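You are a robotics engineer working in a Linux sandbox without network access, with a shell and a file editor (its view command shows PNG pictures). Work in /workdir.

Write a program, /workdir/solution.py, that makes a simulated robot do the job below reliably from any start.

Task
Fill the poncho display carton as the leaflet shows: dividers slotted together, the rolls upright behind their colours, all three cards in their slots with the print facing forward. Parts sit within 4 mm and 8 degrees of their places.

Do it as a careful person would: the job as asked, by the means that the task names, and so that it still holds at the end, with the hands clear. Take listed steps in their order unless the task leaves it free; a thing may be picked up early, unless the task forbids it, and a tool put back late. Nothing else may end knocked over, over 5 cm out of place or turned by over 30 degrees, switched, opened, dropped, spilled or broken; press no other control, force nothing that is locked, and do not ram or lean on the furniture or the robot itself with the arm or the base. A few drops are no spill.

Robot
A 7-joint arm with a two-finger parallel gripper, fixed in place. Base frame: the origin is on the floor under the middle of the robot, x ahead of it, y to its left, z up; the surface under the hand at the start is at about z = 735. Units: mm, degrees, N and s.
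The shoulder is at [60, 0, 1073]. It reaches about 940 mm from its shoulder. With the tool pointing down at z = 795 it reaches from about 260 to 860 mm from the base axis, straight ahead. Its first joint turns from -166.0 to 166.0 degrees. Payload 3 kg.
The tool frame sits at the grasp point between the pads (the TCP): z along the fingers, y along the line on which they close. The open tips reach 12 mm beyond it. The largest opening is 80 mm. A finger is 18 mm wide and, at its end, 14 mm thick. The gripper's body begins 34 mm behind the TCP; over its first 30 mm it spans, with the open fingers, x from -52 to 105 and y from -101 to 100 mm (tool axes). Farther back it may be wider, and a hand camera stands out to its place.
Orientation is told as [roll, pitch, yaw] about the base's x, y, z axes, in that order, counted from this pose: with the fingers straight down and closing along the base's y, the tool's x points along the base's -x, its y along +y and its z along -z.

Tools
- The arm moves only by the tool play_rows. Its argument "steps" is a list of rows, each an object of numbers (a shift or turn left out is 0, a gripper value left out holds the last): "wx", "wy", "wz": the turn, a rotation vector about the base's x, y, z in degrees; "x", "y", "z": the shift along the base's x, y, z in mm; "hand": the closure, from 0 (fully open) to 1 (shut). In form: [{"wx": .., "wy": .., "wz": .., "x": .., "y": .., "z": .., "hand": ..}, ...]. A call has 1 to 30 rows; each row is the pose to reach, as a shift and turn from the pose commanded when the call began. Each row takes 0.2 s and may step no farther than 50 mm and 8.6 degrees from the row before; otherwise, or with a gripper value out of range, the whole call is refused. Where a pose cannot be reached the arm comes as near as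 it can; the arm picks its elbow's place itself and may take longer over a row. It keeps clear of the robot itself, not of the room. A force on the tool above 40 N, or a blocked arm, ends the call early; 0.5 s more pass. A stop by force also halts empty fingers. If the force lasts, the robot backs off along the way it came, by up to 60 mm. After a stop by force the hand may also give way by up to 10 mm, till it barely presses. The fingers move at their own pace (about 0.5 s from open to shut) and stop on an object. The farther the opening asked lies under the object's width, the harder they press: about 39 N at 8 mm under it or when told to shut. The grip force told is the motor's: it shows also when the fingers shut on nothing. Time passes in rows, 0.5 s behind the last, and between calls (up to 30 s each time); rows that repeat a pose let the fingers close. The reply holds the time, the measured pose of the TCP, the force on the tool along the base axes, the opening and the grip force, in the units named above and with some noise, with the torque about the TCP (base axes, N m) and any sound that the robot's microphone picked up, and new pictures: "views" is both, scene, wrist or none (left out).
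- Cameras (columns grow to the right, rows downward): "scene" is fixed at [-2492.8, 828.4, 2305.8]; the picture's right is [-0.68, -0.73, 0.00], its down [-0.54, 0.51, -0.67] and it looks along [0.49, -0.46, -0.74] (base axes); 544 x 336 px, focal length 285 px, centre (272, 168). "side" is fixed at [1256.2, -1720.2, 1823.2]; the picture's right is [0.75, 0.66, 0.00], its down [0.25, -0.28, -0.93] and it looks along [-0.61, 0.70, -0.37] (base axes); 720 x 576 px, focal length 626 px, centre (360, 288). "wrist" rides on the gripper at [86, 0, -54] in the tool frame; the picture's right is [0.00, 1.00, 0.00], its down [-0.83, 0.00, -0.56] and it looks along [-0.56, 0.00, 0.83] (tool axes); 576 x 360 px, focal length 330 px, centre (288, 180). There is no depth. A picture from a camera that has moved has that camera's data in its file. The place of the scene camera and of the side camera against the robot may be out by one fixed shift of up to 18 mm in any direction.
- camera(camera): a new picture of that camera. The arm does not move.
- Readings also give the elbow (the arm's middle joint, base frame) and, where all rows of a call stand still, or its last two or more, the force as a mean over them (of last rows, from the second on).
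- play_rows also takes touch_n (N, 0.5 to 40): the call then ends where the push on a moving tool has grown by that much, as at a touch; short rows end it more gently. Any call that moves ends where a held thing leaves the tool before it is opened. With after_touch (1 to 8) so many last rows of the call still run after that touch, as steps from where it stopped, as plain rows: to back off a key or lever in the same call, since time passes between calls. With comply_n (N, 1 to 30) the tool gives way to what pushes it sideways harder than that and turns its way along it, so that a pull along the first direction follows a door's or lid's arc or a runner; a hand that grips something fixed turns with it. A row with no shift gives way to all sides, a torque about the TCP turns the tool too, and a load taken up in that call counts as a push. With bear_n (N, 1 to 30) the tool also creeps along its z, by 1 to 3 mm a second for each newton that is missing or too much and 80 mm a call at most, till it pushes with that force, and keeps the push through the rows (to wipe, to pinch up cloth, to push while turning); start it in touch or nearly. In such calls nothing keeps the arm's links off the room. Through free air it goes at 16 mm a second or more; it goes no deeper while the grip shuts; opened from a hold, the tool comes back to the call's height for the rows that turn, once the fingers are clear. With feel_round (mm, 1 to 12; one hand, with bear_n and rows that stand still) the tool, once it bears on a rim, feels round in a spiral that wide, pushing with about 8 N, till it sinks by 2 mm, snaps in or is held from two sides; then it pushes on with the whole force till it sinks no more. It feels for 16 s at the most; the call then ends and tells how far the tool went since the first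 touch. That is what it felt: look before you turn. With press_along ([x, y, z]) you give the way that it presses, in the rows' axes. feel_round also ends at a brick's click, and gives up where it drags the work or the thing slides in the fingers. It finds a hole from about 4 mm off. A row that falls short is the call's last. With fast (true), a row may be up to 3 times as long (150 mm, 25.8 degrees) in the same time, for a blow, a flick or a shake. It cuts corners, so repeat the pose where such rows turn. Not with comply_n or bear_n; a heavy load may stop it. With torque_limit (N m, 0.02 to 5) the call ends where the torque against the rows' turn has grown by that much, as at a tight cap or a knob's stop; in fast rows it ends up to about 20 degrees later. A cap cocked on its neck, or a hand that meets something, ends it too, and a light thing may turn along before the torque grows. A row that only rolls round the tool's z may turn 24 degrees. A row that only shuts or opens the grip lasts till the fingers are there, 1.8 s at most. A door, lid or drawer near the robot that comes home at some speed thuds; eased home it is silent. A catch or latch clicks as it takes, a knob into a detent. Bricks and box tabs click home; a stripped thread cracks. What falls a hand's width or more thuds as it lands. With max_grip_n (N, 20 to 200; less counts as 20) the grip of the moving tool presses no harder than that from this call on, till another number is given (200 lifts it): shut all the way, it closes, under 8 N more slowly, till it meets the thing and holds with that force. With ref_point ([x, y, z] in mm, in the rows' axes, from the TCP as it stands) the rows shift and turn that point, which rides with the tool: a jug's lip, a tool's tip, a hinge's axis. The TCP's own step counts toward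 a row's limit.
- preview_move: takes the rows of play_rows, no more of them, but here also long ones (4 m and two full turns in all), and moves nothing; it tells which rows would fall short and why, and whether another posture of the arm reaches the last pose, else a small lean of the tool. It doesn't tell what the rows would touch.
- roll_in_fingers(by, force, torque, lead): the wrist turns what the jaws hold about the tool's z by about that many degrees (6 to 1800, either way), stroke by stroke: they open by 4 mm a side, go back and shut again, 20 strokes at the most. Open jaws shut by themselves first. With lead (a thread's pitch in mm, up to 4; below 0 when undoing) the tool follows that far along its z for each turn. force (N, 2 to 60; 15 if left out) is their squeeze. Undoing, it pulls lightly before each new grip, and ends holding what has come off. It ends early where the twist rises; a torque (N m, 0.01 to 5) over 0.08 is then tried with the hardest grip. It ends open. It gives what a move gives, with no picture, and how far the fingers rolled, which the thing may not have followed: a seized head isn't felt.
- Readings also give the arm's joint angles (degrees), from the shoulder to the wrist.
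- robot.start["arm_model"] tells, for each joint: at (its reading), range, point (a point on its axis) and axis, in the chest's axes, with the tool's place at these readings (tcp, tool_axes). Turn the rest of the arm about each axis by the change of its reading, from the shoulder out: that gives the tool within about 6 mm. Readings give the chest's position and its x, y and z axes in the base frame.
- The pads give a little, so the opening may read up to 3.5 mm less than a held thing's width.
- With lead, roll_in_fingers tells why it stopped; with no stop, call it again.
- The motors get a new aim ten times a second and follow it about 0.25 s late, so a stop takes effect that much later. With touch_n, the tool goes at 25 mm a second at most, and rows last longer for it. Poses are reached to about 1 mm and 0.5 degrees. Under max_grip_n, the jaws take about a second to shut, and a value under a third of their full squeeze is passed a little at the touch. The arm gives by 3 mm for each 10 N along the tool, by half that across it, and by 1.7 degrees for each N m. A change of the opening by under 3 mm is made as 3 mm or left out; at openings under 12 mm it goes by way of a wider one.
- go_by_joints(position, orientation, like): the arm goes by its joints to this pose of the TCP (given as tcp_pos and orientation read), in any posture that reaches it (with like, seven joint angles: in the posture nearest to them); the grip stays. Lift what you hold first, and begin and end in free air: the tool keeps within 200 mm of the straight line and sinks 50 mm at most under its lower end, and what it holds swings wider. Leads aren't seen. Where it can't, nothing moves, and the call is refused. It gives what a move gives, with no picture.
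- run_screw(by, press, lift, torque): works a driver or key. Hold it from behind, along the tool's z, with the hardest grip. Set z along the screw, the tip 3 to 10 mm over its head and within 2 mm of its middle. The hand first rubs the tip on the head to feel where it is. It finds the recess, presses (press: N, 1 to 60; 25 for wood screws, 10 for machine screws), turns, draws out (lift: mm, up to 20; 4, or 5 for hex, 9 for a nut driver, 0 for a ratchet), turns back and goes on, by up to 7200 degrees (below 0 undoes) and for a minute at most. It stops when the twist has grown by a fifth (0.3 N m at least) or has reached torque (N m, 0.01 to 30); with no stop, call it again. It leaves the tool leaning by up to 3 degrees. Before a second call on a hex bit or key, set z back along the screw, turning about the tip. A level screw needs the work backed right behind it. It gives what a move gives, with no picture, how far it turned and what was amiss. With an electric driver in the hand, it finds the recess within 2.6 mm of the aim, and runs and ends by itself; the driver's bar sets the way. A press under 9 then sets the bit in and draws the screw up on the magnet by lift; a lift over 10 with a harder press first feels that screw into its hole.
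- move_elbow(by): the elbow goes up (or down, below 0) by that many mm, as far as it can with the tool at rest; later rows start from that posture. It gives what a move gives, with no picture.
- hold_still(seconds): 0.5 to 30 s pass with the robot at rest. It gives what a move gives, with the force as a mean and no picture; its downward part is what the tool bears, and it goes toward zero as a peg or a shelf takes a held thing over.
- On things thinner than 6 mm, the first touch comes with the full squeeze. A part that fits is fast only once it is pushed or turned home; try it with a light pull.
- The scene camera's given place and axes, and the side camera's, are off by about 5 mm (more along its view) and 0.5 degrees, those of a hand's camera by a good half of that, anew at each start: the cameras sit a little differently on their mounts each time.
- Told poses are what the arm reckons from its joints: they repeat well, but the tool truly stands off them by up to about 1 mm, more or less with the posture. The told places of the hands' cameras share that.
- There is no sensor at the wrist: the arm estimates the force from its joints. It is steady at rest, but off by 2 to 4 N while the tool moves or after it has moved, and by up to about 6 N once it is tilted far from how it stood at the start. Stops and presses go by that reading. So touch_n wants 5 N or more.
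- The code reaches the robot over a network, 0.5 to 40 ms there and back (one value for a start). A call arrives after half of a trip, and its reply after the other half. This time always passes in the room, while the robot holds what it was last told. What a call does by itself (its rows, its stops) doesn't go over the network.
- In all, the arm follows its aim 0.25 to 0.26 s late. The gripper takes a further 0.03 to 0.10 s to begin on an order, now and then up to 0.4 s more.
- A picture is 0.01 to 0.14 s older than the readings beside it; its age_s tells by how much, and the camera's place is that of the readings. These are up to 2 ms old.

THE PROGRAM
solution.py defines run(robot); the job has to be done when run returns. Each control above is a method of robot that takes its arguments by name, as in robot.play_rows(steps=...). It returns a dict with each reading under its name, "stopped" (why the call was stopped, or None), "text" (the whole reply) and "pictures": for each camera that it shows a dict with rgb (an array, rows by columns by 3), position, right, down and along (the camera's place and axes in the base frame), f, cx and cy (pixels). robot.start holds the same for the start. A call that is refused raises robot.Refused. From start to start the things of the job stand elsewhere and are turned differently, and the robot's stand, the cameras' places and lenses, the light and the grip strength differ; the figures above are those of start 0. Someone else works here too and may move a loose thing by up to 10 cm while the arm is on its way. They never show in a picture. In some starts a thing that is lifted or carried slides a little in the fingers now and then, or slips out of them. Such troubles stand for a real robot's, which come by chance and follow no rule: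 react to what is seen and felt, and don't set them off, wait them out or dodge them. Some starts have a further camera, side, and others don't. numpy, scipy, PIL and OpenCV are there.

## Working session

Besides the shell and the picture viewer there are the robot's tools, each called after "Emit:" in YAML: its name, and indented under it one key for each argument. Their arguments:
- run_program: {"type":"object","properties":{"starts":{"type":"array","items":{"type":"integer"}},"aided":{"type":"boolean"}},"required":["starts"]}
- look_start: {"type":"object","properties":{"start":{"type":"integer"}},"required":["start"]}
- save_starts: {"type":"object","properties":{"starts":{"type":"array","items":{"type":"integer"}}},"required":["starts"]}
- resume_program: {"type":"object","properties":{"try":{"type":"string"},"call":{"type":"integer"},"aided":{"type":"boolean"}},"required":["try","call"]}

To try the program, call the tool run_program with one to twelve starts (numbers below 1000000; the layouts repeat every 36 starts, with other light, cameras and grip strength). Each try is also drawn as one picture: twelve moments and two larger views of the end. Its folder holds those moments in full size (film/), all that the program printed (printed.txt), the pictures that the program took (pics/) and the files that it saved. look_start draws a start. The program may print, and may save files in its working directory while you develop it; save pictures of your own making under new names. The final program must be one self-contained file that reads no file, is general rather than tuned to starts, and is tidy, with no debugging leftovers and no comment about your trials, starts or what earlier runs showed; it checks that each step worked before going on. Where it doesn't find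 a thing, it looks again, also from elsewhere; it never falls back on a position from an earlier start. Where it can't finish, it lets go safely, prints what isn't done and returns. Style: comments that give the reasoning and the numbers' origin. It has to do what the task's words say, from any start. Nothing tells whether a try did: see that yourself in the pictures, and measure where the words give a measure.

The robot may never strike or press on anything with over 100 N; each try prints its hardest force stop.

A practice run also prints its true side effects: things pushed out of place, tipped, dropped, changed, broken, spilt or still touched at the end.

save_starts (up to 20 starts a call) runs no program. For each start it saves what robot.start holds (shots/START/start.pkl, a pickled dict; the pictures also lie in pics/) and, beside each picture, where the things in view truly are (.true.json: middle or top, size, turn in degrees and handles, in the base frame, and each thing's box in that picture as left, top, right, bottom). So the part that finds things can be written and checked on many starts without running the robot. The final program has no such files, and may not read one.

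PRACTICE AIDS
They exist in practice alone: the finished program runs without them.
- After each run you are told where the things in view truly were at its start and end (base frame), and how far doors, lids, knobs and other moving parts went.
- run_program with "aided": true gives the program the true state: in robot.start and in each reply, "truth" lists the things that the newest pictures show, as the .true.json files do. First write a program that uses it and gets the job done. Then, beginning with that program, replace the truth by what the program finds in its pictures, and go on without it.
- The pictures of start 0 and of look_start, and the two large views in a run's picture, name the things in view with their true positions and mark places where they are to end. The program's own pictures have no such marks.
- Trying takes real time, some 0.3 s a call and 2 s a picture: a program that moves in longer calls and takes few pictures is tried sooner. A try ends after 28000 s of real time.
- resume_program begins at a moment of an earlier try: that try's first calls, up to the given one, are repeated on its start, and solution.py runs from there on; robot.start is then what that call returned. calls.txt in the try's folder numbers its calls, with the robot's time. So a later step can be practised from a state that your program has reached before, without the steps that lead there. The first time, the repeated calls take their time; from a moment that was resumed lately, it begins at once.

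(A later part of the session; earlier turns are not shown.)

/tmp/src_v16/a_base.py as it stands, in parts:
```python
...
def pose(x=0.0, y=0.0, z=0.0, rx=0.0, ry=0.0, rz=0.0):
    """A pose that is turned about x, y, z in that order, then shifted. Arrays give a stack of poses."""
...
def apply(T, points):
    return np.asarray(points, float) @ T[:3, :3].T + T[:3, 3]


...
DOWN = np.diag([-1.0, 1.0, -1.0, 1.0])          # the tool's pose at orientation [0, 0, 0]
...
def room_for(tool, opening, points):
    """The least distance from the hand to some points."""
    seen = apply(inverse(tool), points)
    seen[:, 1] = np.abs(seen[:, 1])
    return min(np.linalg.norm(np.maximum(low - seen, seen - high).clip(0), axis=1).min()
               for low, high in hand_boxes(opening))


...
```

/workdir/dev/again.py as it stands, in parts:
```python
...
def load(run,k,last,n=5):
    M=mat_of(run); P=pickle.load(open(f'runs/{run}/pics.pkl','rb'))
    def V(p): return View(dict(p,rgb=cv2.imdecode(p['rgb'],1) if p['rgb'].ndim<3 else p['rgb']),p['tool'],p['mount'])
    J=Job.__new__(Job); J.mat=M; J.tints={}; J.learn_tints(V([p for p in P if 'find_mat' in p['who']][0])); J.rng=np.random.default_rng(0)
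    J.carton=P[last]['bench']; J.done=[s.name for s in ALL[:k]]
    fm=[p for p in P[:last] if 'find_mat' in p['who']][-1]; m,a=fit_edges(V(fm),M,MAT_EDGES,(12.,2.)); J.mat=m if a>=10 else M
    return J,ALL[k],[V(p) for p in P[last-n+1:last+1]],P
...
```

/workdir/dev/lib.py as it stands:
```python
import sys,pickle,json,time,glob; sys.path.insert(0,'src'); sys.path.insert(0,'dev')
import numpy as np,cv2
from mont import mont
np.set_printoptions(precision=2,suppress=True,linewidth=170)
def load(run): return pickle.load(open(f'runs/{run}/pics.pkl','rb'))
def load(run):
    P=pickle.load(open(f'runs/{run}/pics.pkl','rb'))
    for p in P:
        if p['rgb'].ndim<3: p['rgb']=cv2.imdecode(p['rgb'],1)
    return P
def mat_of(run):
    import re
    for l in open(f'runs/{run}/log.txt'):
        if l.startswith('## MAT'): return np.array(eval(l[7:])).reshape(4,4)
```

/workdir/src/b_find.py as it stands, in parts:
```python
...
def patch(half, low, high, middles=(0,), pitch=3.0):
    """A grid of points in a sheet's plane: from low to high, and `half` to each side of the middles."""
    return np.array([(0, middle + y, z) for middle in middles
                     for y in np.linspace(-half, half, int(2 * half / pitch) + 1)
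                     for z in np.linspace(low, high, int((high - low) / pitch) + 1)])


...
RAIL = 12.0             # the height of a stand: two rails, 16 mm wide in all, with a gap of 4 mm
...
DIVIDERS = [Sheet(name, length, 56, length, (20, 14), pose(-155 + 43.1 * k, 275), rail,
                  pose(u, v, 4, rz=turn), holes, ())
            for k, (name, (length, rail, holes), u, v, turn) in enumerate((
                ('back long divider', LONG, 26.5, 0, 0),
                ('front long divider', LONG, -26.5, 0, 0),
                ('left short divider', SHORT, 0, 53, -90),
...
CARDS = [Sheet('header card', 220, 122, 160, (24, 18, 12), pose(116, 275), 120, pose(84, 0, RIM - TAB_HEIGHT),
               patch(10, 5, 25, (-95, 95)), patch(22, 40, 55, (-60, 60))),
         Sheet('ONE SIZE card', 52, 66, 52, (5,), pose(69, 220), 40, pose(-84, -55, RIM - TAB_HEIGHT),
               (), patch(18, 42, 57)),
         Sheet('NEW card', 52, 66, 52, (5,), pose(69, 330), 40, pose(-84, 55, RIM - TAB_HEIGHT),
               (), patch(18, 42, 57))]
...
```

```bash
cd /workdir && cat src/b_find.py | sed -n 75,155p; cat src/z_dev.py; cat dev/final.sh dev/build.sh; cat dev/x_drop.py dev/x_rec.py dev/x_a.py
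```

```text
def patch(half, low, high, middles=(0,), pitch=3.0):
    """A grid of points in a sheet's plane: from low to high, and `half` to each side of the middles."""
    return np.array([(0, middle + y, z) for middle in middles
                     for y in np.linspace(-half, half, int(2 * half / pitch) + 1)
                     for z in np.linspace(low, high, int((high - low) / pitch) + 1)])


THICKNESS = 3.0
TAB_HEIGHT = 30.0       # of the header card's tab; also the depth of the slots for the cards
RAIL = 12.0             # the height of a stand: two rails, 16 mm wide in all, with a gap of 4 mm
# tab:    the length of the foot
# depths: how far under the top edge to grip, the best first; the fingertips have to stay over the rim
# stand:  the foot frame in its stand, against the mat, and rail: that stand's length
# seat:   the foot frame in the carton, against the carton
# holes:  points in the slits or beside the tab, and text: six rows across its lettering; they tell how it lies
Sheet = namedtuple('Sheet', 'name length height tab depths stand rail seat holes text')
LONG = 221, 120, patch(1.5, 32, 52, (-53, 0, 53), 1.5)
SHORT = 154, 140, patch(1.5, 4, 24, (-26.5, 26.5), 1.5)
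# In the order in which they stand on the mat, from the front, so that none hides the next one.
DIVIDERS = [Sheet(name, length, 56, length, (20, 14), pose(-155 + 43.1 * k, 275), rail,
                  pose(u, v, 4, rz=turn), holes, ())
            for k, (name, (length, rail, holes), u, v, turn) in enumerate((
                ('back long divider', LONG, 26.5, 0, 0),
                ('front long divider', LONG, -26.5, 0, 0),
                ('left short divider', SHORT, 0, 53, -90),
                ('middle short divider', SHORT, 0, 0, -90),
                ('right short divider', SHORT, 0, -53, -90)))]
# The cards stand with their print to the front, so they go into their slots without being turned.
CARDS = [Sheet('header card', 220, 122, 160, (24, 18, 12), pose(116, 275), 120, pose(84, 0, RIM - TAB_HEIGHT),
               patch(10, 5, 25, (-95, 95)), patch(22, 40, 55, (-60, 60))),
         Sheet('ONE SIZE card', 52, 66, 52, (5,), pose(69, 220), 40, pose(-84, -55, RIM - TAB_HEIGHT),
               (), patch(18, 42, 57)),
         Sheet('NEW card', 52, 66, 52, (5,), pose(69, 330), 40, pose(-84, 55, RIM - TAB_HEIGHT),
               (), patch(18, 42, 57))]


def is_card(sheet):
    return len(sheet.text) > 0


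def edge_of(sheet, height):
    return np.linspace((0, -sheet.length / 2, height), (0, sheet.length / 2, height), 23)


def face_of(sheet):
    face = patch(sheet.length / 2, 0, sheet.height, pitch=4)
    return face[(np.abs(face[:, 1]) <= sheet.tab / 2) | (face[:, 2] >= TAB_HEIGHT)]


def outline_score(view, foot, sheet, shifts, gap, leaning=True):
    """How clearly the ends and the top edge of an upright sheet show, for each shift (x, y, 0) of it.

    The sheet is seen from -x. Colours are compared `gap` mm to either side of each edge, and the contrasts are
    multiplied, so that every edge has to show. With `leaning`, the shift along x is that of the top alone.
    """
    def contrast(points, across):
        share = np.ones_like(points)
        if leaning:
            share[:, 0] = points[:, 2] / sheet.height
        spots = shifts[..., None, :] * share + points
        inner, outer = (np.log(view.colours(apply(foot, spots + way * gap * np.array(across))) + 10)
                        for way in (-1, 1))
        return np.nan_to_num(np.abs(inner - outer).max(-1)).clip(0, 0.6).mean(-1)

    # The ends are judged on the tab where there is one; else near the top, which no neighbour hides.
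    heights = (6.0, 26.0) if sheet.tab < sheet.length else (sheet.height - 22, sheet.height - 3)
    score = 1.0
    for side in (-1, 1):
        end, corner = side * sheet.tab / 2, side * sheet.length / 2
        score = score * contrast(np.linspace(*((-THICKNESS / 2, end, z) for z in heights), 8), (0, side, 0))
        score = score * contrast(np.linspace(*((THICKNESS / 2, part * corner, sheet.height)
                                               for part in (0.4, 0.9)), 8), (1, 0, 0))
    return score ** 0.25


def peak(grid, score):
    """The middle of the highest hill of a score over a grid, and its height."""
    top = np.unravel_index(score.argmax(), score.shape)
    weight = np.maximum(score - 0.8 * score[top], 0) * (np.linalg.norm(grid - grid[top], axis=-1) < 3.0) + 1e-12
    return (grid * weight[..., None]).sum((0, 1)) / weight.sum(), score[top]


# ======== development wrapper ========
import pickle, sys, traceback
np.set_printoptions(precision=2, suppress=True, linewidth=200)
_LOG, _PICS, _N = [], [], [0]
def _fmt(a): return f'{a:.2f}' if isinstance(a, (float, np.floating)) else str(a)
def log(*a): _LOG.append('## ' + ' '.join(map(_fmt, a)))
class _Spy:
    def __init__(s, robot): s._r = robot; s.start = robot.start; s.Refused = robot.Refused
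    def __getattr__(s, name):
        f = getattr(s._r, name)
        def call(**kw):
            r = f(**kw); _N[0] += 1
            who = '/'.join(fr.name for fr in traceback.extract_stack()[:-1] if fr.name not in ('run', 'do', '<module>', 'move') and fr.filename == __file__)[-60:]
            job = _JOB[0]; p = np.array(r.get('tcp_pos', [0, 0, 0]))
            if job is not None and job.carton is not None: p = apply(inverse(job.carton), p)
            k = {a: b for a, b in kw.items() if a not in ('steps', 'position', 'orientation', 'like', 'views')}
            line = f"{_N[0]} t={r.get('time_s')} {who} {k or ''} p={p} F={r.get('contact_force')} w={r.get('gripper_width')} g={r.get('grip_force')} q3={r.get('joint angles', [0]*7)[2]}"
            if r.get('stopped'): line += ' STOP: ' + (r['stopped'][:17] + ' touch' if 'as much as was asked' in r['stopped'] else r['stopped'][:200])
            for l in r.get('text', '').split('\n'):
                if 'sound' in l.lower() or 'heard' in l.lower(): line += ' | ' + l
            if r.get('pictures', {}).get('wrist') is not None:
                q = r['pictures']['wrist']; line += f' PIC {len(_PICS)}'
                _PICS.append(dict(q, rgb=np.asarray(q['rgb'], np.uint8), name=who.replace('/look', '').split('/')[-1], who=who, call=_N[0], tool=pose(*r['tcp_pos'], *r['orientation']) @ DOWN,
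                                  width=r['gripper_width'], mount=job.arm.mount, bench=job.carton, truth=r.get('truth')))
            _LOG.append(line)
            return r
        return call
_JOB = [None]
_init = Job.__init__
def _init2(self, robot): _init(self, robot); _JOB[0] = self
Job.__init__ = _init2
_run = run
def run(robot):
    try: _run(_Spy(robot))
    except Exception: log(traceback.format_exc()); print(traceback.format_exc()[-120:])
    finally:
        open('log.txt', 'w').write('\n'.join(_LOG) + '\n')
        for p in _PICS: p['rgb'] = cv2.imencode('.png', p['rgb'])[1]
        pickle.dump(_PICS, open('pics.pkl', 'wb'))
#!/bin/bash
cd /workdir; cat src/a_base.py src/b_find.py src/b2_fallen.py src/c_job.py src/d_mend.py | grep -v "^ *log(" > solution.py; python3 -m py_compile solution.py; awk 'length>120{print FILENAME": "FNR}' solution.py; wc -l solution.py
#!/bin/bash
cd /workdir; cat src/a_base.py src/b_find.py src/b2_fallen.py src/c_job.py src/d_mend.py $@ src/z_dev.py > solution.py; python3 -m py_compile solution.py


def drop(self, t, target_yaw):
    """Emulate a slip t seconds after the lift, on the real path."""
    arm = self.arm
    start = arm.aim
    high = self.at_travel_height(start)
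    goal = looking_at(apply(self.carton, (0, 0, RIM)), heading(self.carton) + target_yaw, 300)
    if t < 2.3:
        a, b, f = start, raised(start, np.interp(t, (0.7, 1.3, 1.8), (-26, -24, 0))), 1.0
    elif t < 3.7:
        a, b, f = start, high, min(1.0, (t - 2.3) / 1.0)
    else:
        self.move(high); a, b, f = high, goal, (t - 3.7) / 1.8
    shift, turn = difference(a, b)
    n = int(max(np.linalg.norm(shift) / 40, np.linalg.norm(turn) / 7)) + 1
    rows = []
    for i in range(1, int(f * n) + 3):
        T = between(a, b, min(1, i / n))
        rows.append(dict(zip(('x', 'y', 'z', 'wx', 'wy', 'wz'), np.concatenate(difference(arm.aim, T)).tolist())))
        if i > f * n + 1: rows[-1]['hand'] = 1 - (arm.held_width + 10) / 80
    arm.held_width = None
    arm.note(arm.robot.play_rows(steps=rows)); arm.aim = T
    log('DROP', t, apply(inverse(self.mat), between(a, b, f)[:3, 3]))
    return between(a, b, f)[:3, 3]


_take_sheet, _take_roll, _recover = Job.take_sheet, Job.take_roll, Job.recover
DROPS = {}


def take_sheet(self, sheet, foot):
    grip, side = _take_sheet(self, sheet, foot)
    if sheet.name in DROPS:
        log('DROPPING', sheet.name)
        drop(self, DROPS.pop(sheet.name), wrap(side + heading(sheet.seat), 45))
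        raise Lost('forced drop')
    return grip, side


def take_roll(self, colour):
    lean = _take_roll(self, colour)
    t = DROPS[colour].pop() if DROPS.get(colour) else None
    if t:
        log('DROPPING', colour)
        drop(self, t, 45)
        raise Lost('forced drop')
    return lean


def recover(self, trouble):
    if 'forced' in str(trouble): self.mishaps = 8
    _recover(self, trouble)


Job.take_sheet, Job.take_roll, Job.recover = take_sheet, take_roll, recover


def begin(self):
    self.calibrate(); self.learn_tints(self.find_mat(self.carton)); self.survey_rolls()
    log('MAT', list(map(float, self.mat.ravel())))
    return np.random.default_rng(int(self.arm.robot.start['pictures']['wrist']['rgb'].sum()))


def do(self):
    rng = begin(self)
    for k in rng.choice(5, 3, replace=False): DROPS[DIVIDERS[k].name] = rng.uniform(2.6, 4.7)
    self.fit_sheets(DIVIDERS)
Job.do = do
```

```bash
cd /workdir && sed -n 186,215p runs/037_start169/log.txt | cut -c1-420
```

```text
153 t=335.2 ts/restand/find_fallen_sheet/spot_sheet/views_round/go/swing  p=[ 28.8  149.37 279.97] F=[-0.7, -1.9, -2.7] w=79.9 g=0.0 q3=2.7
154 t=336.1 sheets/restand/find_fallen_sheet/spot_sheet/views_round/look  p=[ 28.8  149.37 280.27] F=[-0.6, -1.9, -2.6] w=79.9 g=0.0 q3=2.6 PIC 33
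155 t=338.8 ts/restand/find_fallen_sheet/spot_sheet/views_round/go/swing  p=[ 54.28 237.28 280.27] F=[0.2, -0.5, -0.4] w=79.9 g=0.1 q3=3.1
156 t=339.8 sheets/restand/find_fallen_sheet/spot_sheet/views_round/look  p=[ 54.49 237.07 280.47] F=[-0.1, -0.5, -0.8] w=79.9 g=0.1 q3=3.0 PIC 34
## FOUND [ 28.01 276.7   10.27] [ 0. -1.  0.] [-0.4  -0.   -0.92] 0.84
## WAYS [0.31 0.31 1.38 1.38]
## PUSH 9.40 -0.50 [ 43.13 372.74  21.57] [ 0.34 -0.   -0.94] [0. 1. 0.] [ -0.   -55.01   0.  ] [ -1.59 228.66] [ 0.05  1.   -0.  ]
157 t=373.5 fit_sheets/restand/push_sheet/push/set_jaws {'max_grip_n': 20} p=[ 54.49 237.07 280.57] F=[-0.1, -0.6, -0.8] w=0.0 g=20.0 q3=3.0
158 t=378.7 fit_sheets/restand/push_sheet/push/go/swing  p=[ 44.71 373.14 259.47] F=[-0.8, 0.4, -1.3] w=0.0 g=20.1 q3=-14.8
159 t=387.8 fit_sheets/restand/push_sheet/push/go {'touch_n': 15} p=[ 45.2  372.78  46.27] F=[-1.4, 0.7, -2.8] w=0.0 g=20.6 q3=-12.6
160 t=389.1 fit_sheets/restand/push_sheet/push {'touch_n': 10} p=[ 44.71 372.71  26.67] F=[-0.3, -1.2, -1.4] w=0.0 g=20.9 q3=-12.5
161 t=391.0 fit_sheets/restand/push_sheet/push {'touch_n': 6} p=[ 44.92 372.78  17.87] F=[-2.6, -0.6, -1.2] w=0.0 g=20.0 q3=-12.4
## PUSHING False -3.20
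162 t=391.8 fit_sheets/restand/push_sheet/push  p=[ 44.5  372.64  20.97] F=[-1.9, 0.1, -0.3] w=0.0 g=20.5 q3=-12.4
163 t=394.0 fit_sheets/restand/push_sheet/push {'touch_n': 7} p=[ 42.47 348.89  30.47] F=[0.4, 2.9, -0.8] w=0.0 g=0.0 q3=-12.5 STOP: stopped in row 9: the force on the tool passed its limit at 252 N (the readings are from after the stop); the commanded pose is now the measured one | heard: thud, thud
164 t=396.3 fit_sheets/restand/push_sheet/push {'touch_n': 6} p=[ 45.19 364.72  78.57] F=[0.9, 0.1, -2.2] w=0.0 g=0.0 q3=-10.5 | heard: thud, thud, thud, thud
## PUSHED [ 0.2  46.84 57.5 ]
165 t=397.9 fit_sheets/restand/push_sheet/push  p=[ 45.05 364.3  118.47] F=[-1.2, 0.9, -1.8] w=0.0 g=0.1 q3=-10.6
166 t=399.4 fit_sheets/restand/check_carton/look_at/go  p=[ 44.9  364.02 260.07] F=[0.2, 0.7, -0.9] w=0.0 g=0.1 q3=-10.3
167 t=401.4 fit_sheets/restand/check_carton/look_at/go/swing  p=[-82.92   0.24 259.47] F=[-0.9, -2.0, -2.7] w=0.0 g=0.0 q3=6.1
168 t=402.2 fit_sheets/restand/check_carton/look_at/go {'touch_n': 15} p=[-83.06  -0.04 257.17] F=[-1.0, -3.3, -1.9] w=0.0 g=0.1 q3=6.1
169 t=403.1 fit_sheets/restand/check_carton/look_at/look  p=[-83.06  -0.04 257.27] F=[-0.9, -3.3, -2.0] w=0.0 g=0.0 q3=6.1 PIC 35
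## track 0 [ 0. -0.] 0.00
170 t=405.7 fit_sheets/restand/check_carton/look_at/go/swing  p=[-28.41  -1.07 373.17] F=[1.4, -3.0, -2.8] w=0.0 g=0.0 q3=3.3
171 t=406.6 fit_sheets/restand/check_carton/look_at/look  p=[-28.62  -1.28 372.67] F=[1.5, -2.5, -2.2] w=0.0 g=0.1 q3=3.3 PIC 36
## track 0 [ 0. -0.] 0.00
172 t=407.5 fit_sheets/restand/check_carton/look_at/go/swing  p=[-51.88  -2.01 421.97] F=[0.8, -3.7, -3.4] w=0.0 g=0.0 q3=3.6
173 t=408.4 fit_sheets/restand/check_carton/look_at/look  p=[-51.81  -1.94 421.77] F=[1.1, -3.1, -2.6] w=0.0 g=0.0 q3=3.6 PIC 37
## track 0 [-44.4  238.67] 94.89
174 t=410.6 fit_sheets/restand/check_carton/look_at/go/swing  p=[-56.52  53.93 421.37] F=[0.5, -2.9, -2.5] w=0.0 g=0.0 q3=5.1
```

```bash
cd /workdir && cat dev/m.py; python3 - <<'E'
import pickle,cv2,numpy as np
P=pickle.load(open('runs/037_start169/pics.pkl','rb'))
for i in range(24,38): print(i,P[i]['call'],P[i]['name'])
for t in P[33]['truth'] or []: print({k:t[k] for k in t if k!='box'})
print(P[33]['bench'])
E
```

```text
import sys; sys.path.insert(0,'dev')
from lib import *
# usage: m.py cols scale run:i,j,a-b [run:...]
ims=[];lab=[]
for a in sys.argv[3:]:
    run,idx=a.split(':'); P=load(run); I=[]
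    for x in idx.split(','):
        I+=list(range(int(x.split('-')[0]),int(x.split('-')[1])+1)) if '-' in x[1:] else [int(x)]
    for i in I:
        if i<len(P): ims.append(P[i]['rgb']); lab.append(f"{run.split('start')[1]}/{i} {P[i]['name']}")
mont(ims,int(sys.argv[1]),'/tmp/m.png',float(sys.argv[2]),labels=lab)
24 136 find_mat_at
25 138 views_round
26 140 views_round
27 142 views_round
28 144 views_round
29 146 views_round
30 148 views_round
31 150 views_round
32 152 views_round
33 154 views_round
34 156 views_round
35 169 check_carton_at
36 171 check_carton_at
37 173 check_carton_at
{'name': 'long divider', 'centre': [525.0, 523.0, 778.0], 'size': [221.0, 3.0, 56.0], 'yaw': -45.0, 'tilt': 0, 'foot_top_z': [750.0, 806.0]}
{'name': 'long divider', 'centre': [488.0, 485.0, 778.0], 'size': [221.0, 3.0, 56.0], 'yaw': -45.0, 'tilt': 0, 'foot_top_z': [750.0, 806.0]}
{'name': 'short divider', 'centre': [469.0, 542.0, 778.0], 'size': [154.0, 3.0, 56.0], 'yaw': -135.0, 'tilt': 0, 'foot_top_z': [750.0, 806.0]}
{'name': 'short divider', 'centre': [507.0, 504.0, 778.0], 'size': [154.0, 3.0, 56.0], 'yaw': -135.0, 'tilt': 0, 'foot_top_z': [750.0, 806.0]}
{'name': 'short divider', 'centre': [330.0, 721.0, 758.0], 'size': [154.0, 3.0, 56.0], 'yaw': -45.0, 'tilt': 113, 'foot_top_z': [746.0, 770.0]}
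{'name': 'yellow poncho roll', 'centre': [655.0, 154.0, 796.0], 'size': [46.0, 46.0, 100.0], 'yaw': -36.0, 'tilt': 0, 'foot_top_z': [746.0, 846.0]}
{'name': 'yellow poncho roll', 'centre': [713.0, 328.0, 796.0], 'size': [46.0, 46.0, 100.0], 'yaw': -51.0, 'tilt': 0, 'foot_top_z': [746.0, 846.0]}
{'name': 'yellow poncho roll', 'centre': [540.0, 288.0, 796.0], 'size': [46.0, 46.0, 100.0], 'yaw': -52.0, 'tilt': 0, 'foot_top_z': [746.0, 846.0]}
{'name': 'red poncho roll', 'centre': [713.0, 212.0, 796.0], 'size': [46.0, 46.0, 100.0], 'yaw': -35.0, 'tilt': 0, 'foot_top_z': [746.0, 846.0]}
{'name': 'red poncho roll', 'centre': [771.0, 386.0, 796.0], 'size': [46.0, 46.0, 100.0], 'yaw': -50.0, 'tilt': 0, 'foot_top_z': [746.0, 846.0]}
{'name': 'red poncho roll', 'centre': [597.0, 328.0, 796.0], 'size': [46.0, 46.0, 100.0], 'yaw': -69.0, 'tilt': 0, 'foot_top_z': [746.0, 846.0]}
{'name': 'blue poncho roll', 'centre': [771.0, 270.0, 796.0], 'size': [46.0, 46.0, 100.0], 'yaw': -34.0, 'tilt': 0, 'foot_top_z': [746.0, 846.0]}
{'name': 'blue poncho roll', 'centre': [597.0, 212.0, 796.0], 'size': [46.0, 46.0, 100.0], 'yaw': -53.0, 'tilt': 0, 'foot_top_z': [746.0, 846.0]}
{'name': 'blue poncho roll', 'centre': [655.0, 386.0, 796.0], 'size': [46.0, 46.0, 100.0], 'yaw': -68.0, 'tilt': 0, 'foot_top_z': [746.0, 846.0]}
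{'name': 'green poncho roll', 'centre': [829.0, 328.0, 796.0], 'size': [46.0, 46.0, 100.0], 'yaw': -33.0, 'tilt': 0, 'foot_top_z': [746.0, 846.0]}
{'name': 'green poncho roll', 'centre': [655.0, 270.0, 796.0], 'size': [46.0, 46.0, 100.0], 'yaw': -52.0, 'tilt': 0, 'foot_top_z': [746.0, 846.0]}
[[ 7.05767837e-01 -7.08443195e-01  0.00000000e+00  5.05992012e+02]
 [ 7.08443195e-01  7.05767837e-01  0.00000000e+00  5.03076738e+02]
 [ 0.00000000e+00  0.00000000e+00  1.00000000e+00  7.47030514e+02]
 [ 0.00000000e+00  0.00000000e+00  0.00000000e+00  1.00000000e+00]]
```

```bash
cd /workdir && python3 dev/m.py 2 1.5 037_start169:30,31,33,34
```

```text
(no output)
```

View /tmp/m.png

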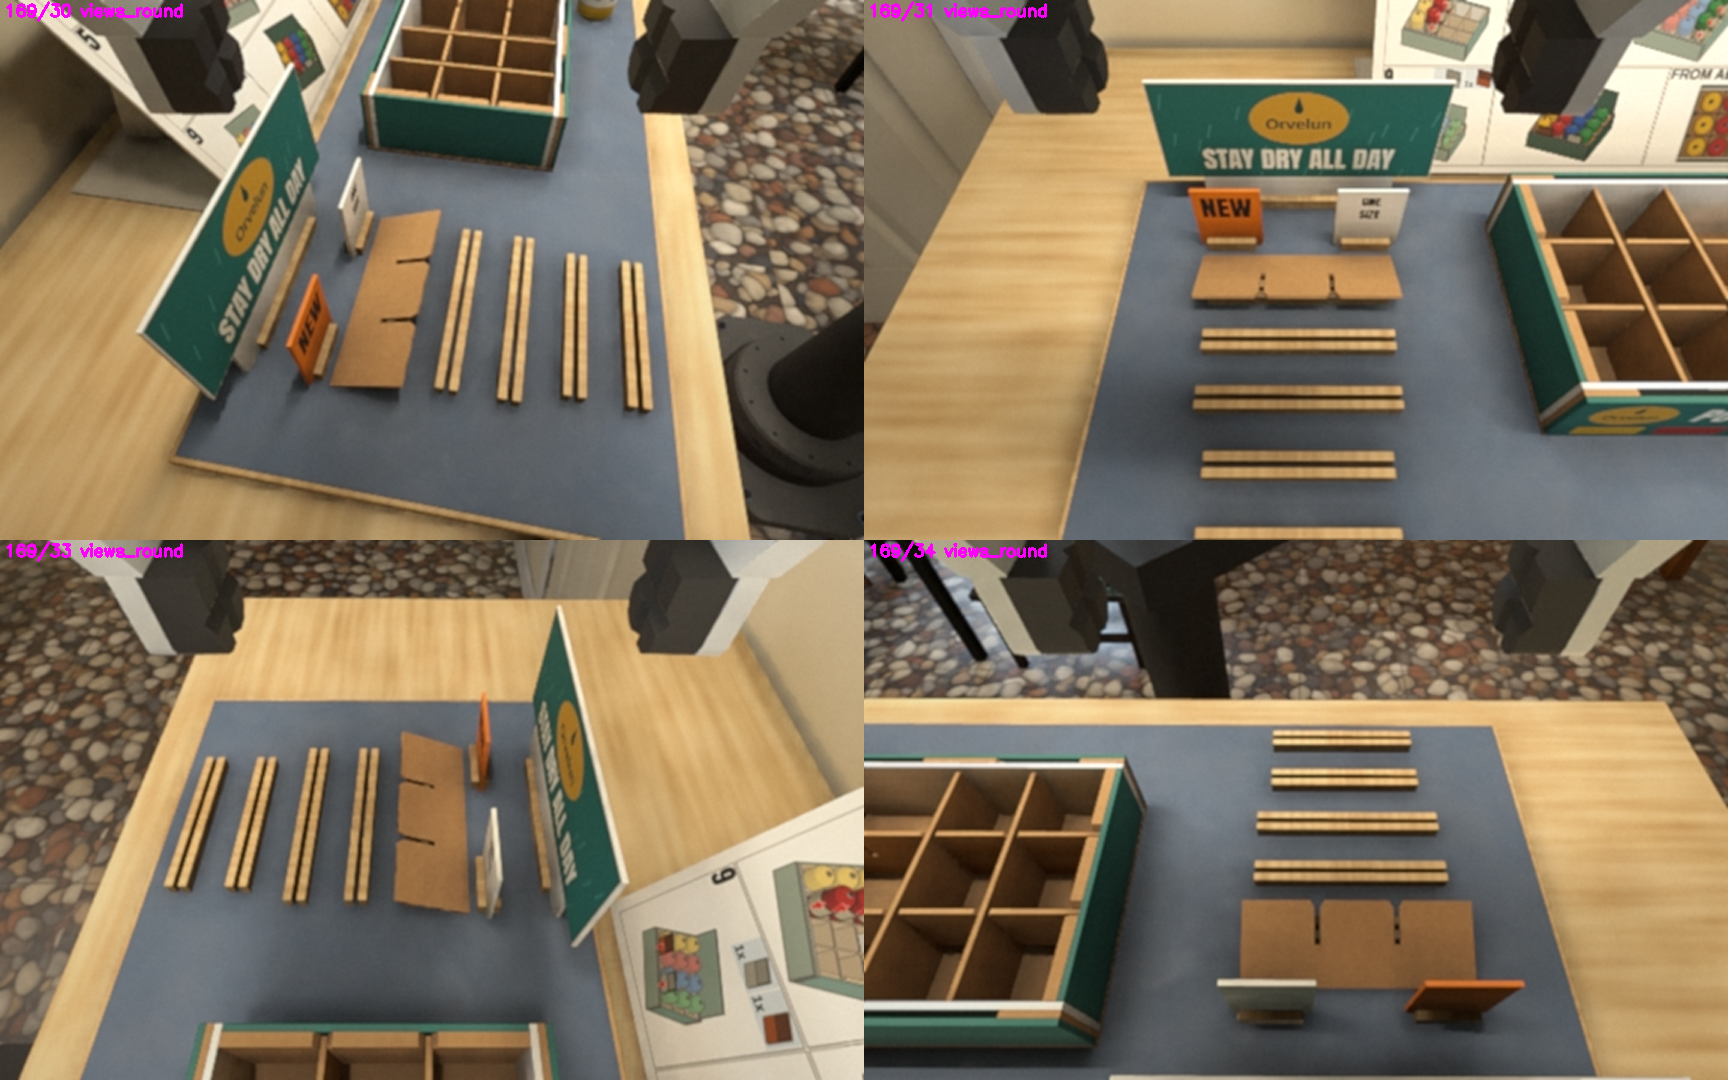

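```bash
cd /workdir && cat > solution.py <<'E'
import numpy as np
def run(robot):
    h = np.radians(45.1)
    way = -np.array([-np.sin(h), np.cos(h)])
    C = np.array([505.99, 503.08, 747.03]); R = np.array([[np.cos(h), -np.sin(h), 0], [np.sin(h), np.cos(h), 0], [0, 0, 1]])
    print(robot.start['orientation'])
    for i in range(22):
        d = 4.0 if i < 4 else 1.0
        r = robot.play_rows(steps=[dict(x=d * way[0], y=d * way[1])] * 3, touch_n=7, **(dict(views='both') if i in (0, 6, 9, 12, 15) else {}))
        print(i, np.round((np.array(r['tcp_pos']) - C) @ R, 1), np.round(np.array(r['contact_force']) @ R, 1), np.round(np.array(r['torque']) @ R, 2), r['stopped'])
        if r['stopped']:
            robot.play_rows(steps=[{}] * 2, views='both')
            break
E
```

```text
(no output)
```

Emit:
resume_program:
  try: "037_start169"
  call: 162
  aided: true

```text
start 169: the program ran to its end; ended at 417 s after 22 calls; force stops 0; side effects: none; picture: runs/038_start169/film.png
truly, at the start (base frame, mm): long divider middle [202.0, 590.0, 774.0], turned -45.0 degrees; long divider middle [232.0, 621.0, 774.0], turned -45.0 degrees; short divider middle [262.0, 651.0, 774.0], turned -45.0 degrees; short divider middle [293.0, 682.0, 774.0], turned -45.0 degrees; short divider middle [323.0, 712.0, 774.0], turned -45.0 degrees; yellow poncho roll middle [655.0, 154.0, 796.0], turned -36.0 degrees; yellow poncho roll middle [713.0, 328.0, 796.0], turned -51.0 degrees; yellow poncho roll middle [540.0, 288.0, 796.0], turned -52.0 degrees; red poncho roll middle [713.0, 212.0, 796.0], turned -35.0 degrees; red poncho roll middle [771.0, 386.0, 796.0], turned -50.0 degrees; red poncho roll middle [597.0, 328.0, 796.0], turned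 -69.0 degrees; blue poncho roll middle [771.0, 270.0, 796.0], turned -34.0 degrees; blue poncho roll middle [597.0, 212.0, 796.0], turned -53.0 degrees; blue poncho roll middle [655.0, 386.0, 796.0], turned -68.0 degrees; green poncho roll middle [829.0, 328.0, 796.0], turned -33.0 degrees; green poncho roll middle [655.0, 270.0, 796.0], turned -52.0 degrees
truly, at the end (base frame, mm): long divider middle [525.0, 523.0, 778.0], turned -45.0 degrees; long divider middle [488.0, 485.0, 778.0], turned -45.0 degrees; short divider middle [469.0, 542.0, 778.0], turned -135.0 degrees; short divider middle [507.0, 504.0, 778.0], turned -135.0 degrees; short divider middle [354.0, 704.0, 757.0], turned -45.0 degrees; yellow poncho roll middle [655.0, 154.0, 796.0], turned -36.0 degrees; yellow poncho roll middle [713.0, 328.0, 796.0], turned -51.0 degrees; yellow poncho roll middle [540.0, 288.0, 796.0], turned -52.0 degrees; red poncho roll middle [713.0, 212.0, 796.0], turned -35.0 degrees; red poncho roll middle [771.0, 386.0, 796.0], turned -50.0 degrees; red poncho roll middle [597.0, 328.0, 796.0], turned -69.0 degrees; blue poncho roll middle [771.0, 270.0, 796.0], turned -34.0 degrees; blue poncho roll middle [597.0, 212.0, 796.0], turned -53.0 degrees; blue poncho roll middle [655.0, 386.0, 796.0], turned -68.0 degrees; green poncho roll middle [829.0, 328.0, 796.0], turned -33.0 degrees; green poncho roll middle [655.0, 270.0, 796.0], turned -52.0 degrees
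[-0.3, -20.1, 45.4]
0 [ 44.5 369.   20.9] [-0.5  1.2 -1.5] [-0.06 -0.14 -0.01] None
1 [ 45.1 365.1  21.4] [-0.4  0.8 -2.5] [-0.04 -0.18  0.06] None
2 [ 45.1 360.8  20.9] [-0.9  0.6 -1.4] [-0.1  -0.2   0.07] None
3 [ 45.  357.4  21.3] [-0.5  0.5 -2.2] [-0.13 -0.18 -0.02] None
4 [ 44.6 356.6  21. ] [-0.2  0.9 -1.1] [-0.12 -0.11  0.03] None
5 [ 45.2 355.5  21.3] [-0.7  1.3 -1.5] [-0.19 -0.19  0.03] None
6 [ 44.6 354.3  21.3] [-0.2  0.9 -1.4] [-0.14 -0.18  0.06] None
7 [ 45.2 353.2  21.2] [-0.7 -0.1 -1.1] [-0.06 -0.26  0.1 ] None
8 [ 44.7 352.4  21.3] [-2.1  0.1 -2. ] [-0.01 -0.38  0.04] None
9 [ 44.4 351.3  21.4] [-1.3 -0.9 -2.3] [ 0.09 -0.39  0.05] None
10 [ 44.8 349.9  21.4] [-0.2 -0.8 -2.8] [ 0.1  -0.25  0.07] None
11 [ 44.5 349.2  21.3] [-0.3 -0.7 -2.6] [ 0.13 -0.2   0.07] None
12 [ 45.  347.8  21.4] [-1.   0.  -2.2] [ 0.01 -0.33 -0.02] None
13 [ 45.  347.8  21.4] [-1.1 -0.1 -2.3] [-0.01 -0.33 -0.02] None
14 [ 45.2 345.8  21. ] [-0.8  0.2 -1. ] [ 0.13 -0.23  0.02] None
15 [ 44.9 345.   21.1] [-0.7  0.8 -1.4] [-0.02 -0.22 -0.01] None
16 [ 44.8 344.9  21. ] [-0.7  0.8 -1.4] [-0.02 -0.22 -0.02] None
17 [ 45.1 343.5  21.1] [-0.6  0.3 -2.9] [ 0.06 -0.14  0.02] None
18 [ 45.  342.7  21.1] [-0.4  1.1 -2.5] [-0.07 -0.1   0.01] None
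19 [ 45.2 341.   20.8] [-0.1  0.6 -1.8] [-0.12 -0.09  0.  ] None
20 [ 44.9 340.3  21. ] [-0.1  0.6 -1.4] [-0.05 -0.13 -0.03] None
21 [ 44.3 339.2  21.1] [ 0.7  0.7 -1.9] [-0.04 -0.02 -0.06] None
```

```bash
cd /workdir && ls runs/038_start169/pics | tail -12; cat > solution.py <<'E'
import numpy as np
def run(robot):
    h = np.radians(45.1)
    way = -np.array([-np.sin(h), np.cos(h)])
    C = np.array([505.99, 503.08, 747.03]); R = np.array([[np.cos(h), -np.sin(h), 0], [np.sin(h), np.cos(h), 0], [0, 0, 1]])
    r = robot.play_rows(steps=[dict(x=d * way[0], y=d * way[1]) for d in np.linspace(0, 55, 15)[1:]], touch_n=7, views='both')
    print(np.round((np.array(r['tcp_pos']) - C) @ R, 1), np.round(np.array(r['contact_force']) @ R, 1), np.round(np.array(r['torque']) @ R, 2), r['stopped'])
E
```

```text
209_scene.json
209_scene.png
209_wrist.json
209_wrist.png
212_scene.json
212_scene.png
212_wrist.json
212_wrist.png
215_scene.json
215_scene.png
215_wrist.json
215_wrist.png
```

Emit:
resume_program:
  try: "037_start169"
  call: 162
  aided: true

```text
start 169: the program ran to its end; ended at 395 s after 1 calls; force stops 0; side effects: none; picture: runs/039_start169/film.png
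truly, at the start (base frame, mm): long divider middle [202.0, 590.0, 774.0], turned -45.0 degrees; long divider middle [232.0, 621.0, 774.0], turned -45.0 degrees; short divider middle [262.0, 651.0, 774.0], turned -45.0 degrees; short divider middle [293.0, 682.0, 774.0], turned -45.0 degrees; short divider middle [323.0, 712.0, 774.0], turned -45.0 degrees; yellow poncho roll middle [655.0, 154.0, 796.0], turned -36.0 degrees; yellow poncho roll middle [713.0, 328.0, 796.0], turned -51.0 degrees; yellow poncho roll middle [540.0, 288.0, 796.0], turned -52.0 degrees; red poncho roll middle [713.0, 212.0, 796.0], turned -35.0 degrees; red poncho roll middle [771.0, 386.0, 796.0], turned -50.0 degrees; red poncho roll middle [597.0, 328.0, 796.0], turned -69.0 degrees; blue poncho roll middle [771.0, 270.0, 796.0], turned -34.0 degrees; blue poncho roll middle [597.0, 212.0, 796.0], turned -53.0 degrees; blue poncho roll middle [655.0, 386.0, 796.0], turned -68.0 degrees; green poncho roll middle [829.0, 328.0, 796.0], turned -33.0 degrees; green poncho roll middle [655.0, 270.0, 796.0], turned -52.0 degrees
truly, at the end (base frame, mm): long divider middle [525.0, 523.0, 778.0], turned -45.0 degrees; long divider middle [488.0, 485.0, 778.0], turned -45.0 degrees; short divider middle [469.0, 542.0, 778.0], turned -135.0 degrees; short divider middle [507.0, 504.0, 778.0], turned -135.0 degrees; short divider middle [369.0, 689.0, 757.0], turned -45.0 degrees; yellow poncho roll middle [655.0, 154.0, 796.0], turned -36.0 degrees; yellow poncho roll middle [713.0, 328.0, 796.0], turned -51.0 degrees; yellow poncho roll middle [540.0, 288.0, 796.0], turned -52.0 degrees; red poncho roll middle [713.0, 212.0, 796.0], turned -35.0 degrees; red poncho roll middle [771.0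, 386.0, 796.0], turned -50.0 degrees; red poncho roll middle [597.0, 328.0, 796.0], turned -69.0 degrees; blue poncho roll middle [771.0, 270.0, 796.0], turned -34.0 degrees; blue poncho roll middle [597.0, 212.0, 796.0], turned -53.0 degrees; blue poncho roll middle [655.0, 386.0, 796.0], turned -68.0 degrees; green poncho roll middle [829.0, 328.0, 796.0], turned -33.0 degrees; green poncho roll middle [655.0, 270.0, 796.0], turned -52.0 degrees
[ 45.3 318.1  21.3] [0.1 1.9 0.4] [-0.19 -0.15 -0.15] None
```

```bash
cd /workdir && cat > solution.py <<'E'
def run(robot):
    print(robot.start['stopped'])
    robot.camera(camera='wrist'); robot.camera(camera='scene')
    try: robot.camera(camera='side')
    except Exception as e: print(e)
E
```

```text
(no output)
```

Emit:
resume_program:
  try: "037_start169"
  call: 163
  aided: true

```text
start 169: the program ran to its end; ended at 394 s after 3 calls; force stops 1, the hardest at 252 N; side effects: poncho carton tipped; poncho yellow0 on the floor; poncho yellow2 on the floor; poncho red0 on the floor; poncho red1 on the floor; poncho red2 on the floor; picture: runs/040_start169/film.png
truly, at the start (base frame, mm): long divider middle [202.0, 590.0, 774.0], turned -45.0 degrees; long divider middle [232.0, 621.0, 774.0], turned -45.0 degrees; short divider middle [262.0, 651.0, 774.0], turned -45.0 degrees; short divider middle [293.0, 682.0, 774.0], turned -45.0 degrees; short divider middle [323.0, 712.0, 774.0], turned -45.0 degrees; yellow poncho roll middle [655.0, 154.0, 796.0], turned -36.0 degrees; yellow poncho roll middle [713.0, 328.0, 796.0], turned -51.0 degrees; yellow poncho roll middle [540.0, 288.0, 796.0], turned -52.0 degrees; red poncho roll middle [713.0, 212.0, 796.0], turned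 -35.0 degrees; red poncho roll middle [771.0, 386.0, 796.0], turned -50.0 degrees; red poncho roll middle [597.0, 328.0, 796.0], turned -69.0 degrees; blue poncho roll middle [771.0, 270.0, 796.0], turned -34.0 degrees; blue poncho roll middle [597.0, 212.0, 796.0], turned -53.0 degrees; blue poncho roll middle [655.0, 386.0, 796.0], turned -68.0 degrees; green poncho roll middle [829.0, 328.0, 796.0], turned -33.0 degrees; green poncho roll middle [655.0, 270.0, 796.0], turned -52.0 degrees
truly, at the end (base frame, mm): long divider middle [843.0, 280.0, 1006.0], turned 167.0 degrees; long divider middle [858.0, 280.0, 1058.0], turned 163.0 degrees; short divider middle [899.0, 266.0, 1017.0], turned 1.0 degrees; short divider middle [848.0, 274.0, 1032.0], turned -12.0 degrees; short divider middle [402.0, 711.0, 758.0], turned -34.0 degrees; yellow poncho roll middle [918.0, 284.0, 771.0], turned -91.0 degrees; yellow poncho roll middle [873.0, 220.0, 1191.0], turned 101.0 degrees; red poncho roll middle [1119.0, -29.0, 827.0], turned -158.0 degrees; red poncho roll middle [1031.0, 223.0, 759.0], turned 152.0 degrees; red poncho roll middle [885.0, 149.0, 792.0], turned -104.0 degrees; blue poncho roll middle [1039.0, -21.0, 422.0], turned 161.0 degrees; blue poncho roll middle [1010.0, 98.0, 1233.0], turned 172.0 degrees; blue poncho roll middle [988.0, 112.0, 777.0], turned -163.0 degrees; green poncho roll middle [1141.0, 95.0, 564.0], turned -26.0 degrees; green poncho roll middle [1024.0, 148.0, 824.0], turned -149.0 degrees; green poncho roll middle [1052.0, 219.0, 811.0], turned -96.0 degrees
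stopped in row 9: the force on the tool passed its limit at 252 N (the readings are from after the stop); the commanded pose is now the measured one
```

```bash
cd /workdir && cat dev/lib.py | head -40; cat dev/resc.py; cat > /tmp/t2.py <<'E'
import sys; sys.path.insert(0,'/workdir/dev')
exec(''.join(open(f'/workdir/src/{n}.py').read() for n in ('a_base','b_find','b2_fallen','c_job','d_mend')))
def log(*a): pass
for v in (372.7,360,352,349,345,340,330,318):
    tool = pose(43.1,v,21.1) @ pose(ry=-20) @ DOWN
    out=[]
    for s in CARDS+DIVIDERS[3:]:
        out.append((s.name[:6], round(room_for(tool,0,apply(s.stand,patch(s.length/2,0,s.height,pitch=1))),1) if s in CARDS else None,
           round(min(room_for(tool,0,apply(s.stand@pose(u),patch(s.rail/2,0,RAIL,pitch=1))) for u in (-8,8)),1)))
    print(v, tool[:3,2].round(2), out)
E
python3 /tmp/t2.py | sed 's/np.float64//g'
```

```text
import sys,pickle,json,time,glob; sys.path.insert(0,'src'); sys.path.insert(0,'dev')
import numpy as np,cv2
from mont import mont
np.set_printoptions(precision=2,suppress=True,linewidth=170)
def load(run): return pickle.load(open(f'runs/{run}/pics.pkl','rb'))
def load(run):
    P=pickle.load(open(f'runs/{run}/pics.pkl','rb'))
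    for p in P:
        if p['rgb'].ndim<3: p['rgb']=cv2.imdecode(p['rgb'],1)
    return P
def mat_of(run):
    import re
    for l in open(f'runs/{run}/log.txt'):
        if l.startswith('## MAT'): return np.array(eval(l[7:])).reshape(4,4)
import sys,time; sys.path.insert(0,'dev')
from lib import *
exec(''.join(open('src/'+f).read() for f in ('a_base.py','b_find.py','b2_fallen.py','c_job.py','d_mend.py')))
last=[None]
def log(*a): last[0]=a
ALL=DIVIDERS+CARDS
from functools import partial
cases=[(567,0,(-143,273.4,13.5),(0,1,0),(0,0,1)),(717,1,(-141,273.4,13.5),(0,1,0),(0,0,1)),(667,4,(-88,144,1.5),(.97,.22,0),(0,0,1)),(617,2,(-96,184,9.7),(.55,.83,.11),(-.06,-.1,.99)),(717,2,(-170.5,75.5,1.5),(.5,.87,0),(0,0,1)),(717,3,(-54.8,275,13.5),(0,1,0),(0,0,1)),
(567,2,(-191,275,-1),(0,1,0),(-.31,0,.95)),(717,0,(-188,275,0),(0,1,0),(-.31,0,.95)),(567,3,(-135,20,1.5),(0,1,0),(0,0,1)),(672,1,(-40,142,63),(0,1,-.05),(0,.05,1)),
(667,6,(-40,160,1.5),(.6,.8,0),(0,0,1)),(667,5,(-40,270,13.5),(.1,1,0),(0,0,1)),(567,7,(-60,320,13.5),(.2,1,0),(0,0,1)),(567,1,(-116,157,8),(0,1,.06),(0,-.06,1)),
(567,1,(-11,35,41),(0,.95,.31),(0,-.31,.95)),(617,1,(-86,231,22),(0,1,0),(.8,0,-.6)),(667,2,(-50,290,27),(0,1,0),(-.6,0,.8)),(667,0,(-128,280,30),(0,1,0),(.83,0,-.55)),(567,1,(-16,9,37),(0,.96,.29),(0,-.29,.96)),(567,4,(-112,275,77),(0,0,1),(1,0,0)),(717,3,(-112,275,77),(0,0,1),(1,0,0)),(717,0,(-155,275,110),(0,0,1),(1,0,0)),(567,0,(-155,275,110),(0,0,1),(1,0,0)),(567,2,(-182,179,1.5),(.7,-.7,0),(0,0,1)),(667,7,(-1,164,1),(0,-1,0),(0,0,1)),(667,6,(150,165,20),(.1,1,-.2),(-.8,0,.6)),(667,7,(-1.3,164.4,.85),(0.02,-1,0),(-.03,0,-1)),(667,7,(-1.3,164.4,2.2),(0.02,-1,0),(-.03,0,-1)),(715,7,(-1.3,164.4,1.5),(0.02,-1,0),(0,0,-1)),(667,7,(-3,151,1.5),(0,-1,0),(0,0,1)),(667,7,(-28,163,1.5),(.1,-1,0),(0,0,1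)),(567,7,(-28,163,1.5),(.1,-1,0),(0,0,1)),(667,7,(30,151,1.5),(0,-1,0),(0,0,1)),(667,7,(60,165,1.5),(0,-1,0),(0,0,1)),((470,540),6,(10.1,176.9,3.1),(-.13,.99,-.03),(-.03,-.04,-1)),((364,506),6,(53.2,160.9,1.5),(.74,-.68,.02),(0,0,1)),((293,505),6,(51.5,159,1.5),(1,.04,0),(0,0,1)),((470,540),6,(24,216,13.5),(0,1,0),(0,0,1)),((364,506),6,(110,223,13.5),(0,1,0),(0,0,1)),((293,505),6,(58,195,13),(-1,-.2,-.2),(-.2,0,1))]
for n,(r,k,c,y,x) in enumerate(cases):
    if len(sys.argv)>1 and str(n) not in sys.argv: continue
    M=pose(*r,746,rz=45) if isinstance(r,tuple) else pose(rz=45)@pose(r,0,746)
    J=Job.__new__(Job); J.mat=J.carton=M; J.travel=260; J.fallen=[]; J.tried=[]; J.arm=type('A',(),{'unreached':[]}); J.done=[o.name for o in ALL[:k]]+([c.name for c in CELLS] if k>4 else [])
    J.rolls=[] if k>4 else [Roll('red',apply(M,(-143+82*i,v,0)),0) for i in range(4) for v in (-190,-272,-354)]
    x=unit(x); y=unit(np.array(y)-x*(x@y)); z=np.cross(x,y)
    T=pose(*c); T[:3,:3]=np.c_[x,y,z]; sheet=ALL[k]
    foot=M@T@pose(z=-sheet.height/2)
    out=[]; t=time.time()
    for step in range(10):
        m=inverse(M)@foot@pose(z=sheet.height/2); u,v,z=m[:3,3]
        out.append(f'({u:.0f},{v:.0f},{(heading(m@pose(rz=90))%180)-90:.0f}°)')
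        def grip(b):
            if J.plan_rescue(sheet,foot,b): a=last[0]; out.append(f'GRIP w{a[2]} o{a[3]} g{a[4][1]:.0f},{a[4][2]:.0f} b{a[5]:.0f} z{a[-1]} cost {a[1]:.0f}'); return True
        def pp(*a): return J.plan_push(J.slides(sheet,foot,*a,0),apply(foot,face_of(sheet)),J.clutter(sheet))
        if grip(.8): break
        if z>=16 and grip(.4): break
        p=pp(FRONT_RAIL + 5 if z > 5 else BOARD_FRONT + 6, (50, 25, 12))
        if p is None and grip(.4): break
        if p is None: out.append('RISK'); p=pp(max(u - 24, TABLE_FRONT + 10), (25, 12))
        if p is None: out.append('STUCK'); break
        out.append('>%.0f,%.0f>'%tuple(last[0][6][:2])); foot=p[2]
    print(n,r,sheet.name,*out,round(time.time()-t),flush=True)
372.7 [ 0.34  0.   -0.94] [('header', (35.7), (57.1)), ('ONE SI', (25.7), (58.1)), ('NEW ca', (0.7), (9.4)), ('middle', None, (20.3)), ('right ', None, (14.2))]
360 [ 0.34  0.   -0.94] [('header', (35.7), (53.3)), ('ONE SI', (13.0), (52.3)), ('NEW ca', (0.7), (5.4)), ('middle', None, (20.3)), ('right ', None, (10.7))]
352 [ 0.34  0.   -0.94] [('header', (35.7), (52.4)), ('ONE SI', (5.0), (49.9)), ('NEW ca', (0.7), (5.4)), ('middle', None, (20.3)), ('right ', None, (10.7))]
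349 [ 0.34  0.   -0.94] [('header', (35.7), (52.3)), ('ONE SI', (2.1), (49.3)), ('NEW ca', (0.7), (5.4)), ('middle', None, (20.3)), ('right ', None, (10.7))]
345 [ 0.34  0.   -0.94] [('header', (35.7), (52.3)), ('ONE SI', (0.7), (48.8)), ('NEW ca', (0.7), (5.4)), ('middle', None, (20.3)), ('right ', None, (10.7))]
340 [ 0.34  0.   -0.94] [('header', (35.7), (52.3)), ('ONE SI', (0.7), (48.7)), ('NEW ca', (0.7), (5.4)), ('middle', None, (20.3)), ('right ', None, (10.7))]
330 [ 0.34  0.   -0.94] [('header', (35.7), (52.3)), ('ONE SI', (0.7), (48.7)), ('NEW ca', (0.7), (5.4)), ('middle', None, (20.3)), ('right ', None, (10.7))]
318 [ 0.34  0.   -0.94] [('header', (35.7), (52.3)), ('ONE SI', (0.7), (48.7)), ('NEW ca', (0.7), (5.4)), ('middle', None, (20.3)), ('right ', None, (10.7))]
```

```bash
cd /workdir && cat dev/ed.py; (python3 dev/resc.py > /tmp/resc_before.txt 2>&1 &) ; grep -h -A14 "## grip ONE\|## grip NEW" runs/037_start1{54,55}/log.txt | grep "^##" | cut -c1-150 | head -30; for r in runs/037_*; do echo $r; grep "## seated ONE\|## seated NEW\|## pressed" $r/log.txt | tail -4 | cut -c1-120 | tr '\n' ';'; echo; done
```

```text
def sub(f, a, b, n=1):
    s=open(f).read(); assert s.count(a)>=1, (f,a); open(f,'w').write(s.replace(a,b,n))
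def between(f, a, b, new):
    s=open(f).read(); i=s.index(a); j=s.index(b,i+1) if b else len(s); open(f,'w').write(s[:i]+new+s[j:])
A,B,B2,C,D='src/a_base.py','src/b_find.py','src/b2_fallen.py','src/c_job.py','src/d_mend.py'
## grip ONE SIZE card 0 90 0.00 0 5
## track 12 [ 0.06 -0.09] -0.03
## grip NEW card 15 90 -2.50 12 5
## track 12 [ 0.59 -0.04] -0.19
## grip ONE SIZE card 0 90 0.00 0 5
## track 12 [0.1  0.13] -0.21
## grip NEW card 0 90 0.00 0 5
## TROUBLE it slipped out of the fingers
## grip NEW card 0 90 0.00 0 5
## track 12 [0.11 0.22] -0.12
runs/037_start154
## seated ONE_SIZE_card 0 17 True 17.20 [ 0.03 -0.97 17.2 ];## pressed 0.77;## seated NEW_card 0 22 True 21.73 [-0.01 -0.41 21.73];## pressed 0.57;
runs/037_start155
## seated ONE_SIZE_card 0.60 17 True 17.20 [ 1.42 -1.16 17.2 ];## pressed 0.76;## seated NEW_card 0 18 True 18.20 [ 0.07 -0.98 18.2 ];## pressed 0.86;
runs/037_start156
## seated ONE_SIZE_card 0 18 True 17.80 [-0.01 -1.03 17.8 ];## pressed 0.68;## seated NEW_card 0 18 True 18.30 [ 0.   -1.24 18.3 ];## pressed 0.38;
runs/037_start168
## seated ONE_SIZE_card -0.60 18 True 17.80 [ 0.53 -0.92 17.8 ];## pressed 0.32;## seated NEW_card 0 23 True 23.11 [ 0.14 -0.77 23.13];## pressed 0.52;
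runs/037_start169

runs/037_start170
## seated ONE_SIZE_card 0 18 True 18.30 [-0.18 -0.85 18.3 ];## pressed 0.03;## seated NEW_card -1.80 17 True 19.80 [-0.38 -1.33 19.8 ];## pressed -0.07;
runs/037_start171
## seated ONE_SIZE_card -0.60 17 True 16.80 [ 0.37 -0.93 16.8 ];## pressed 0.43;## seated NEW_card 0 17 True 17.00 [ 0.11 -1.   17.  ];## pressed 0.33;
runs/037_start206
## seated ONE_SIZE_card 0 18 True 18.50 [ 0.14 -0.78 18.5 ];## pressed -0.28;## seated NEW_card 0 17 True 17.30 [ 0.52 -0.49 17.3 ];## pressed -0.28;
```

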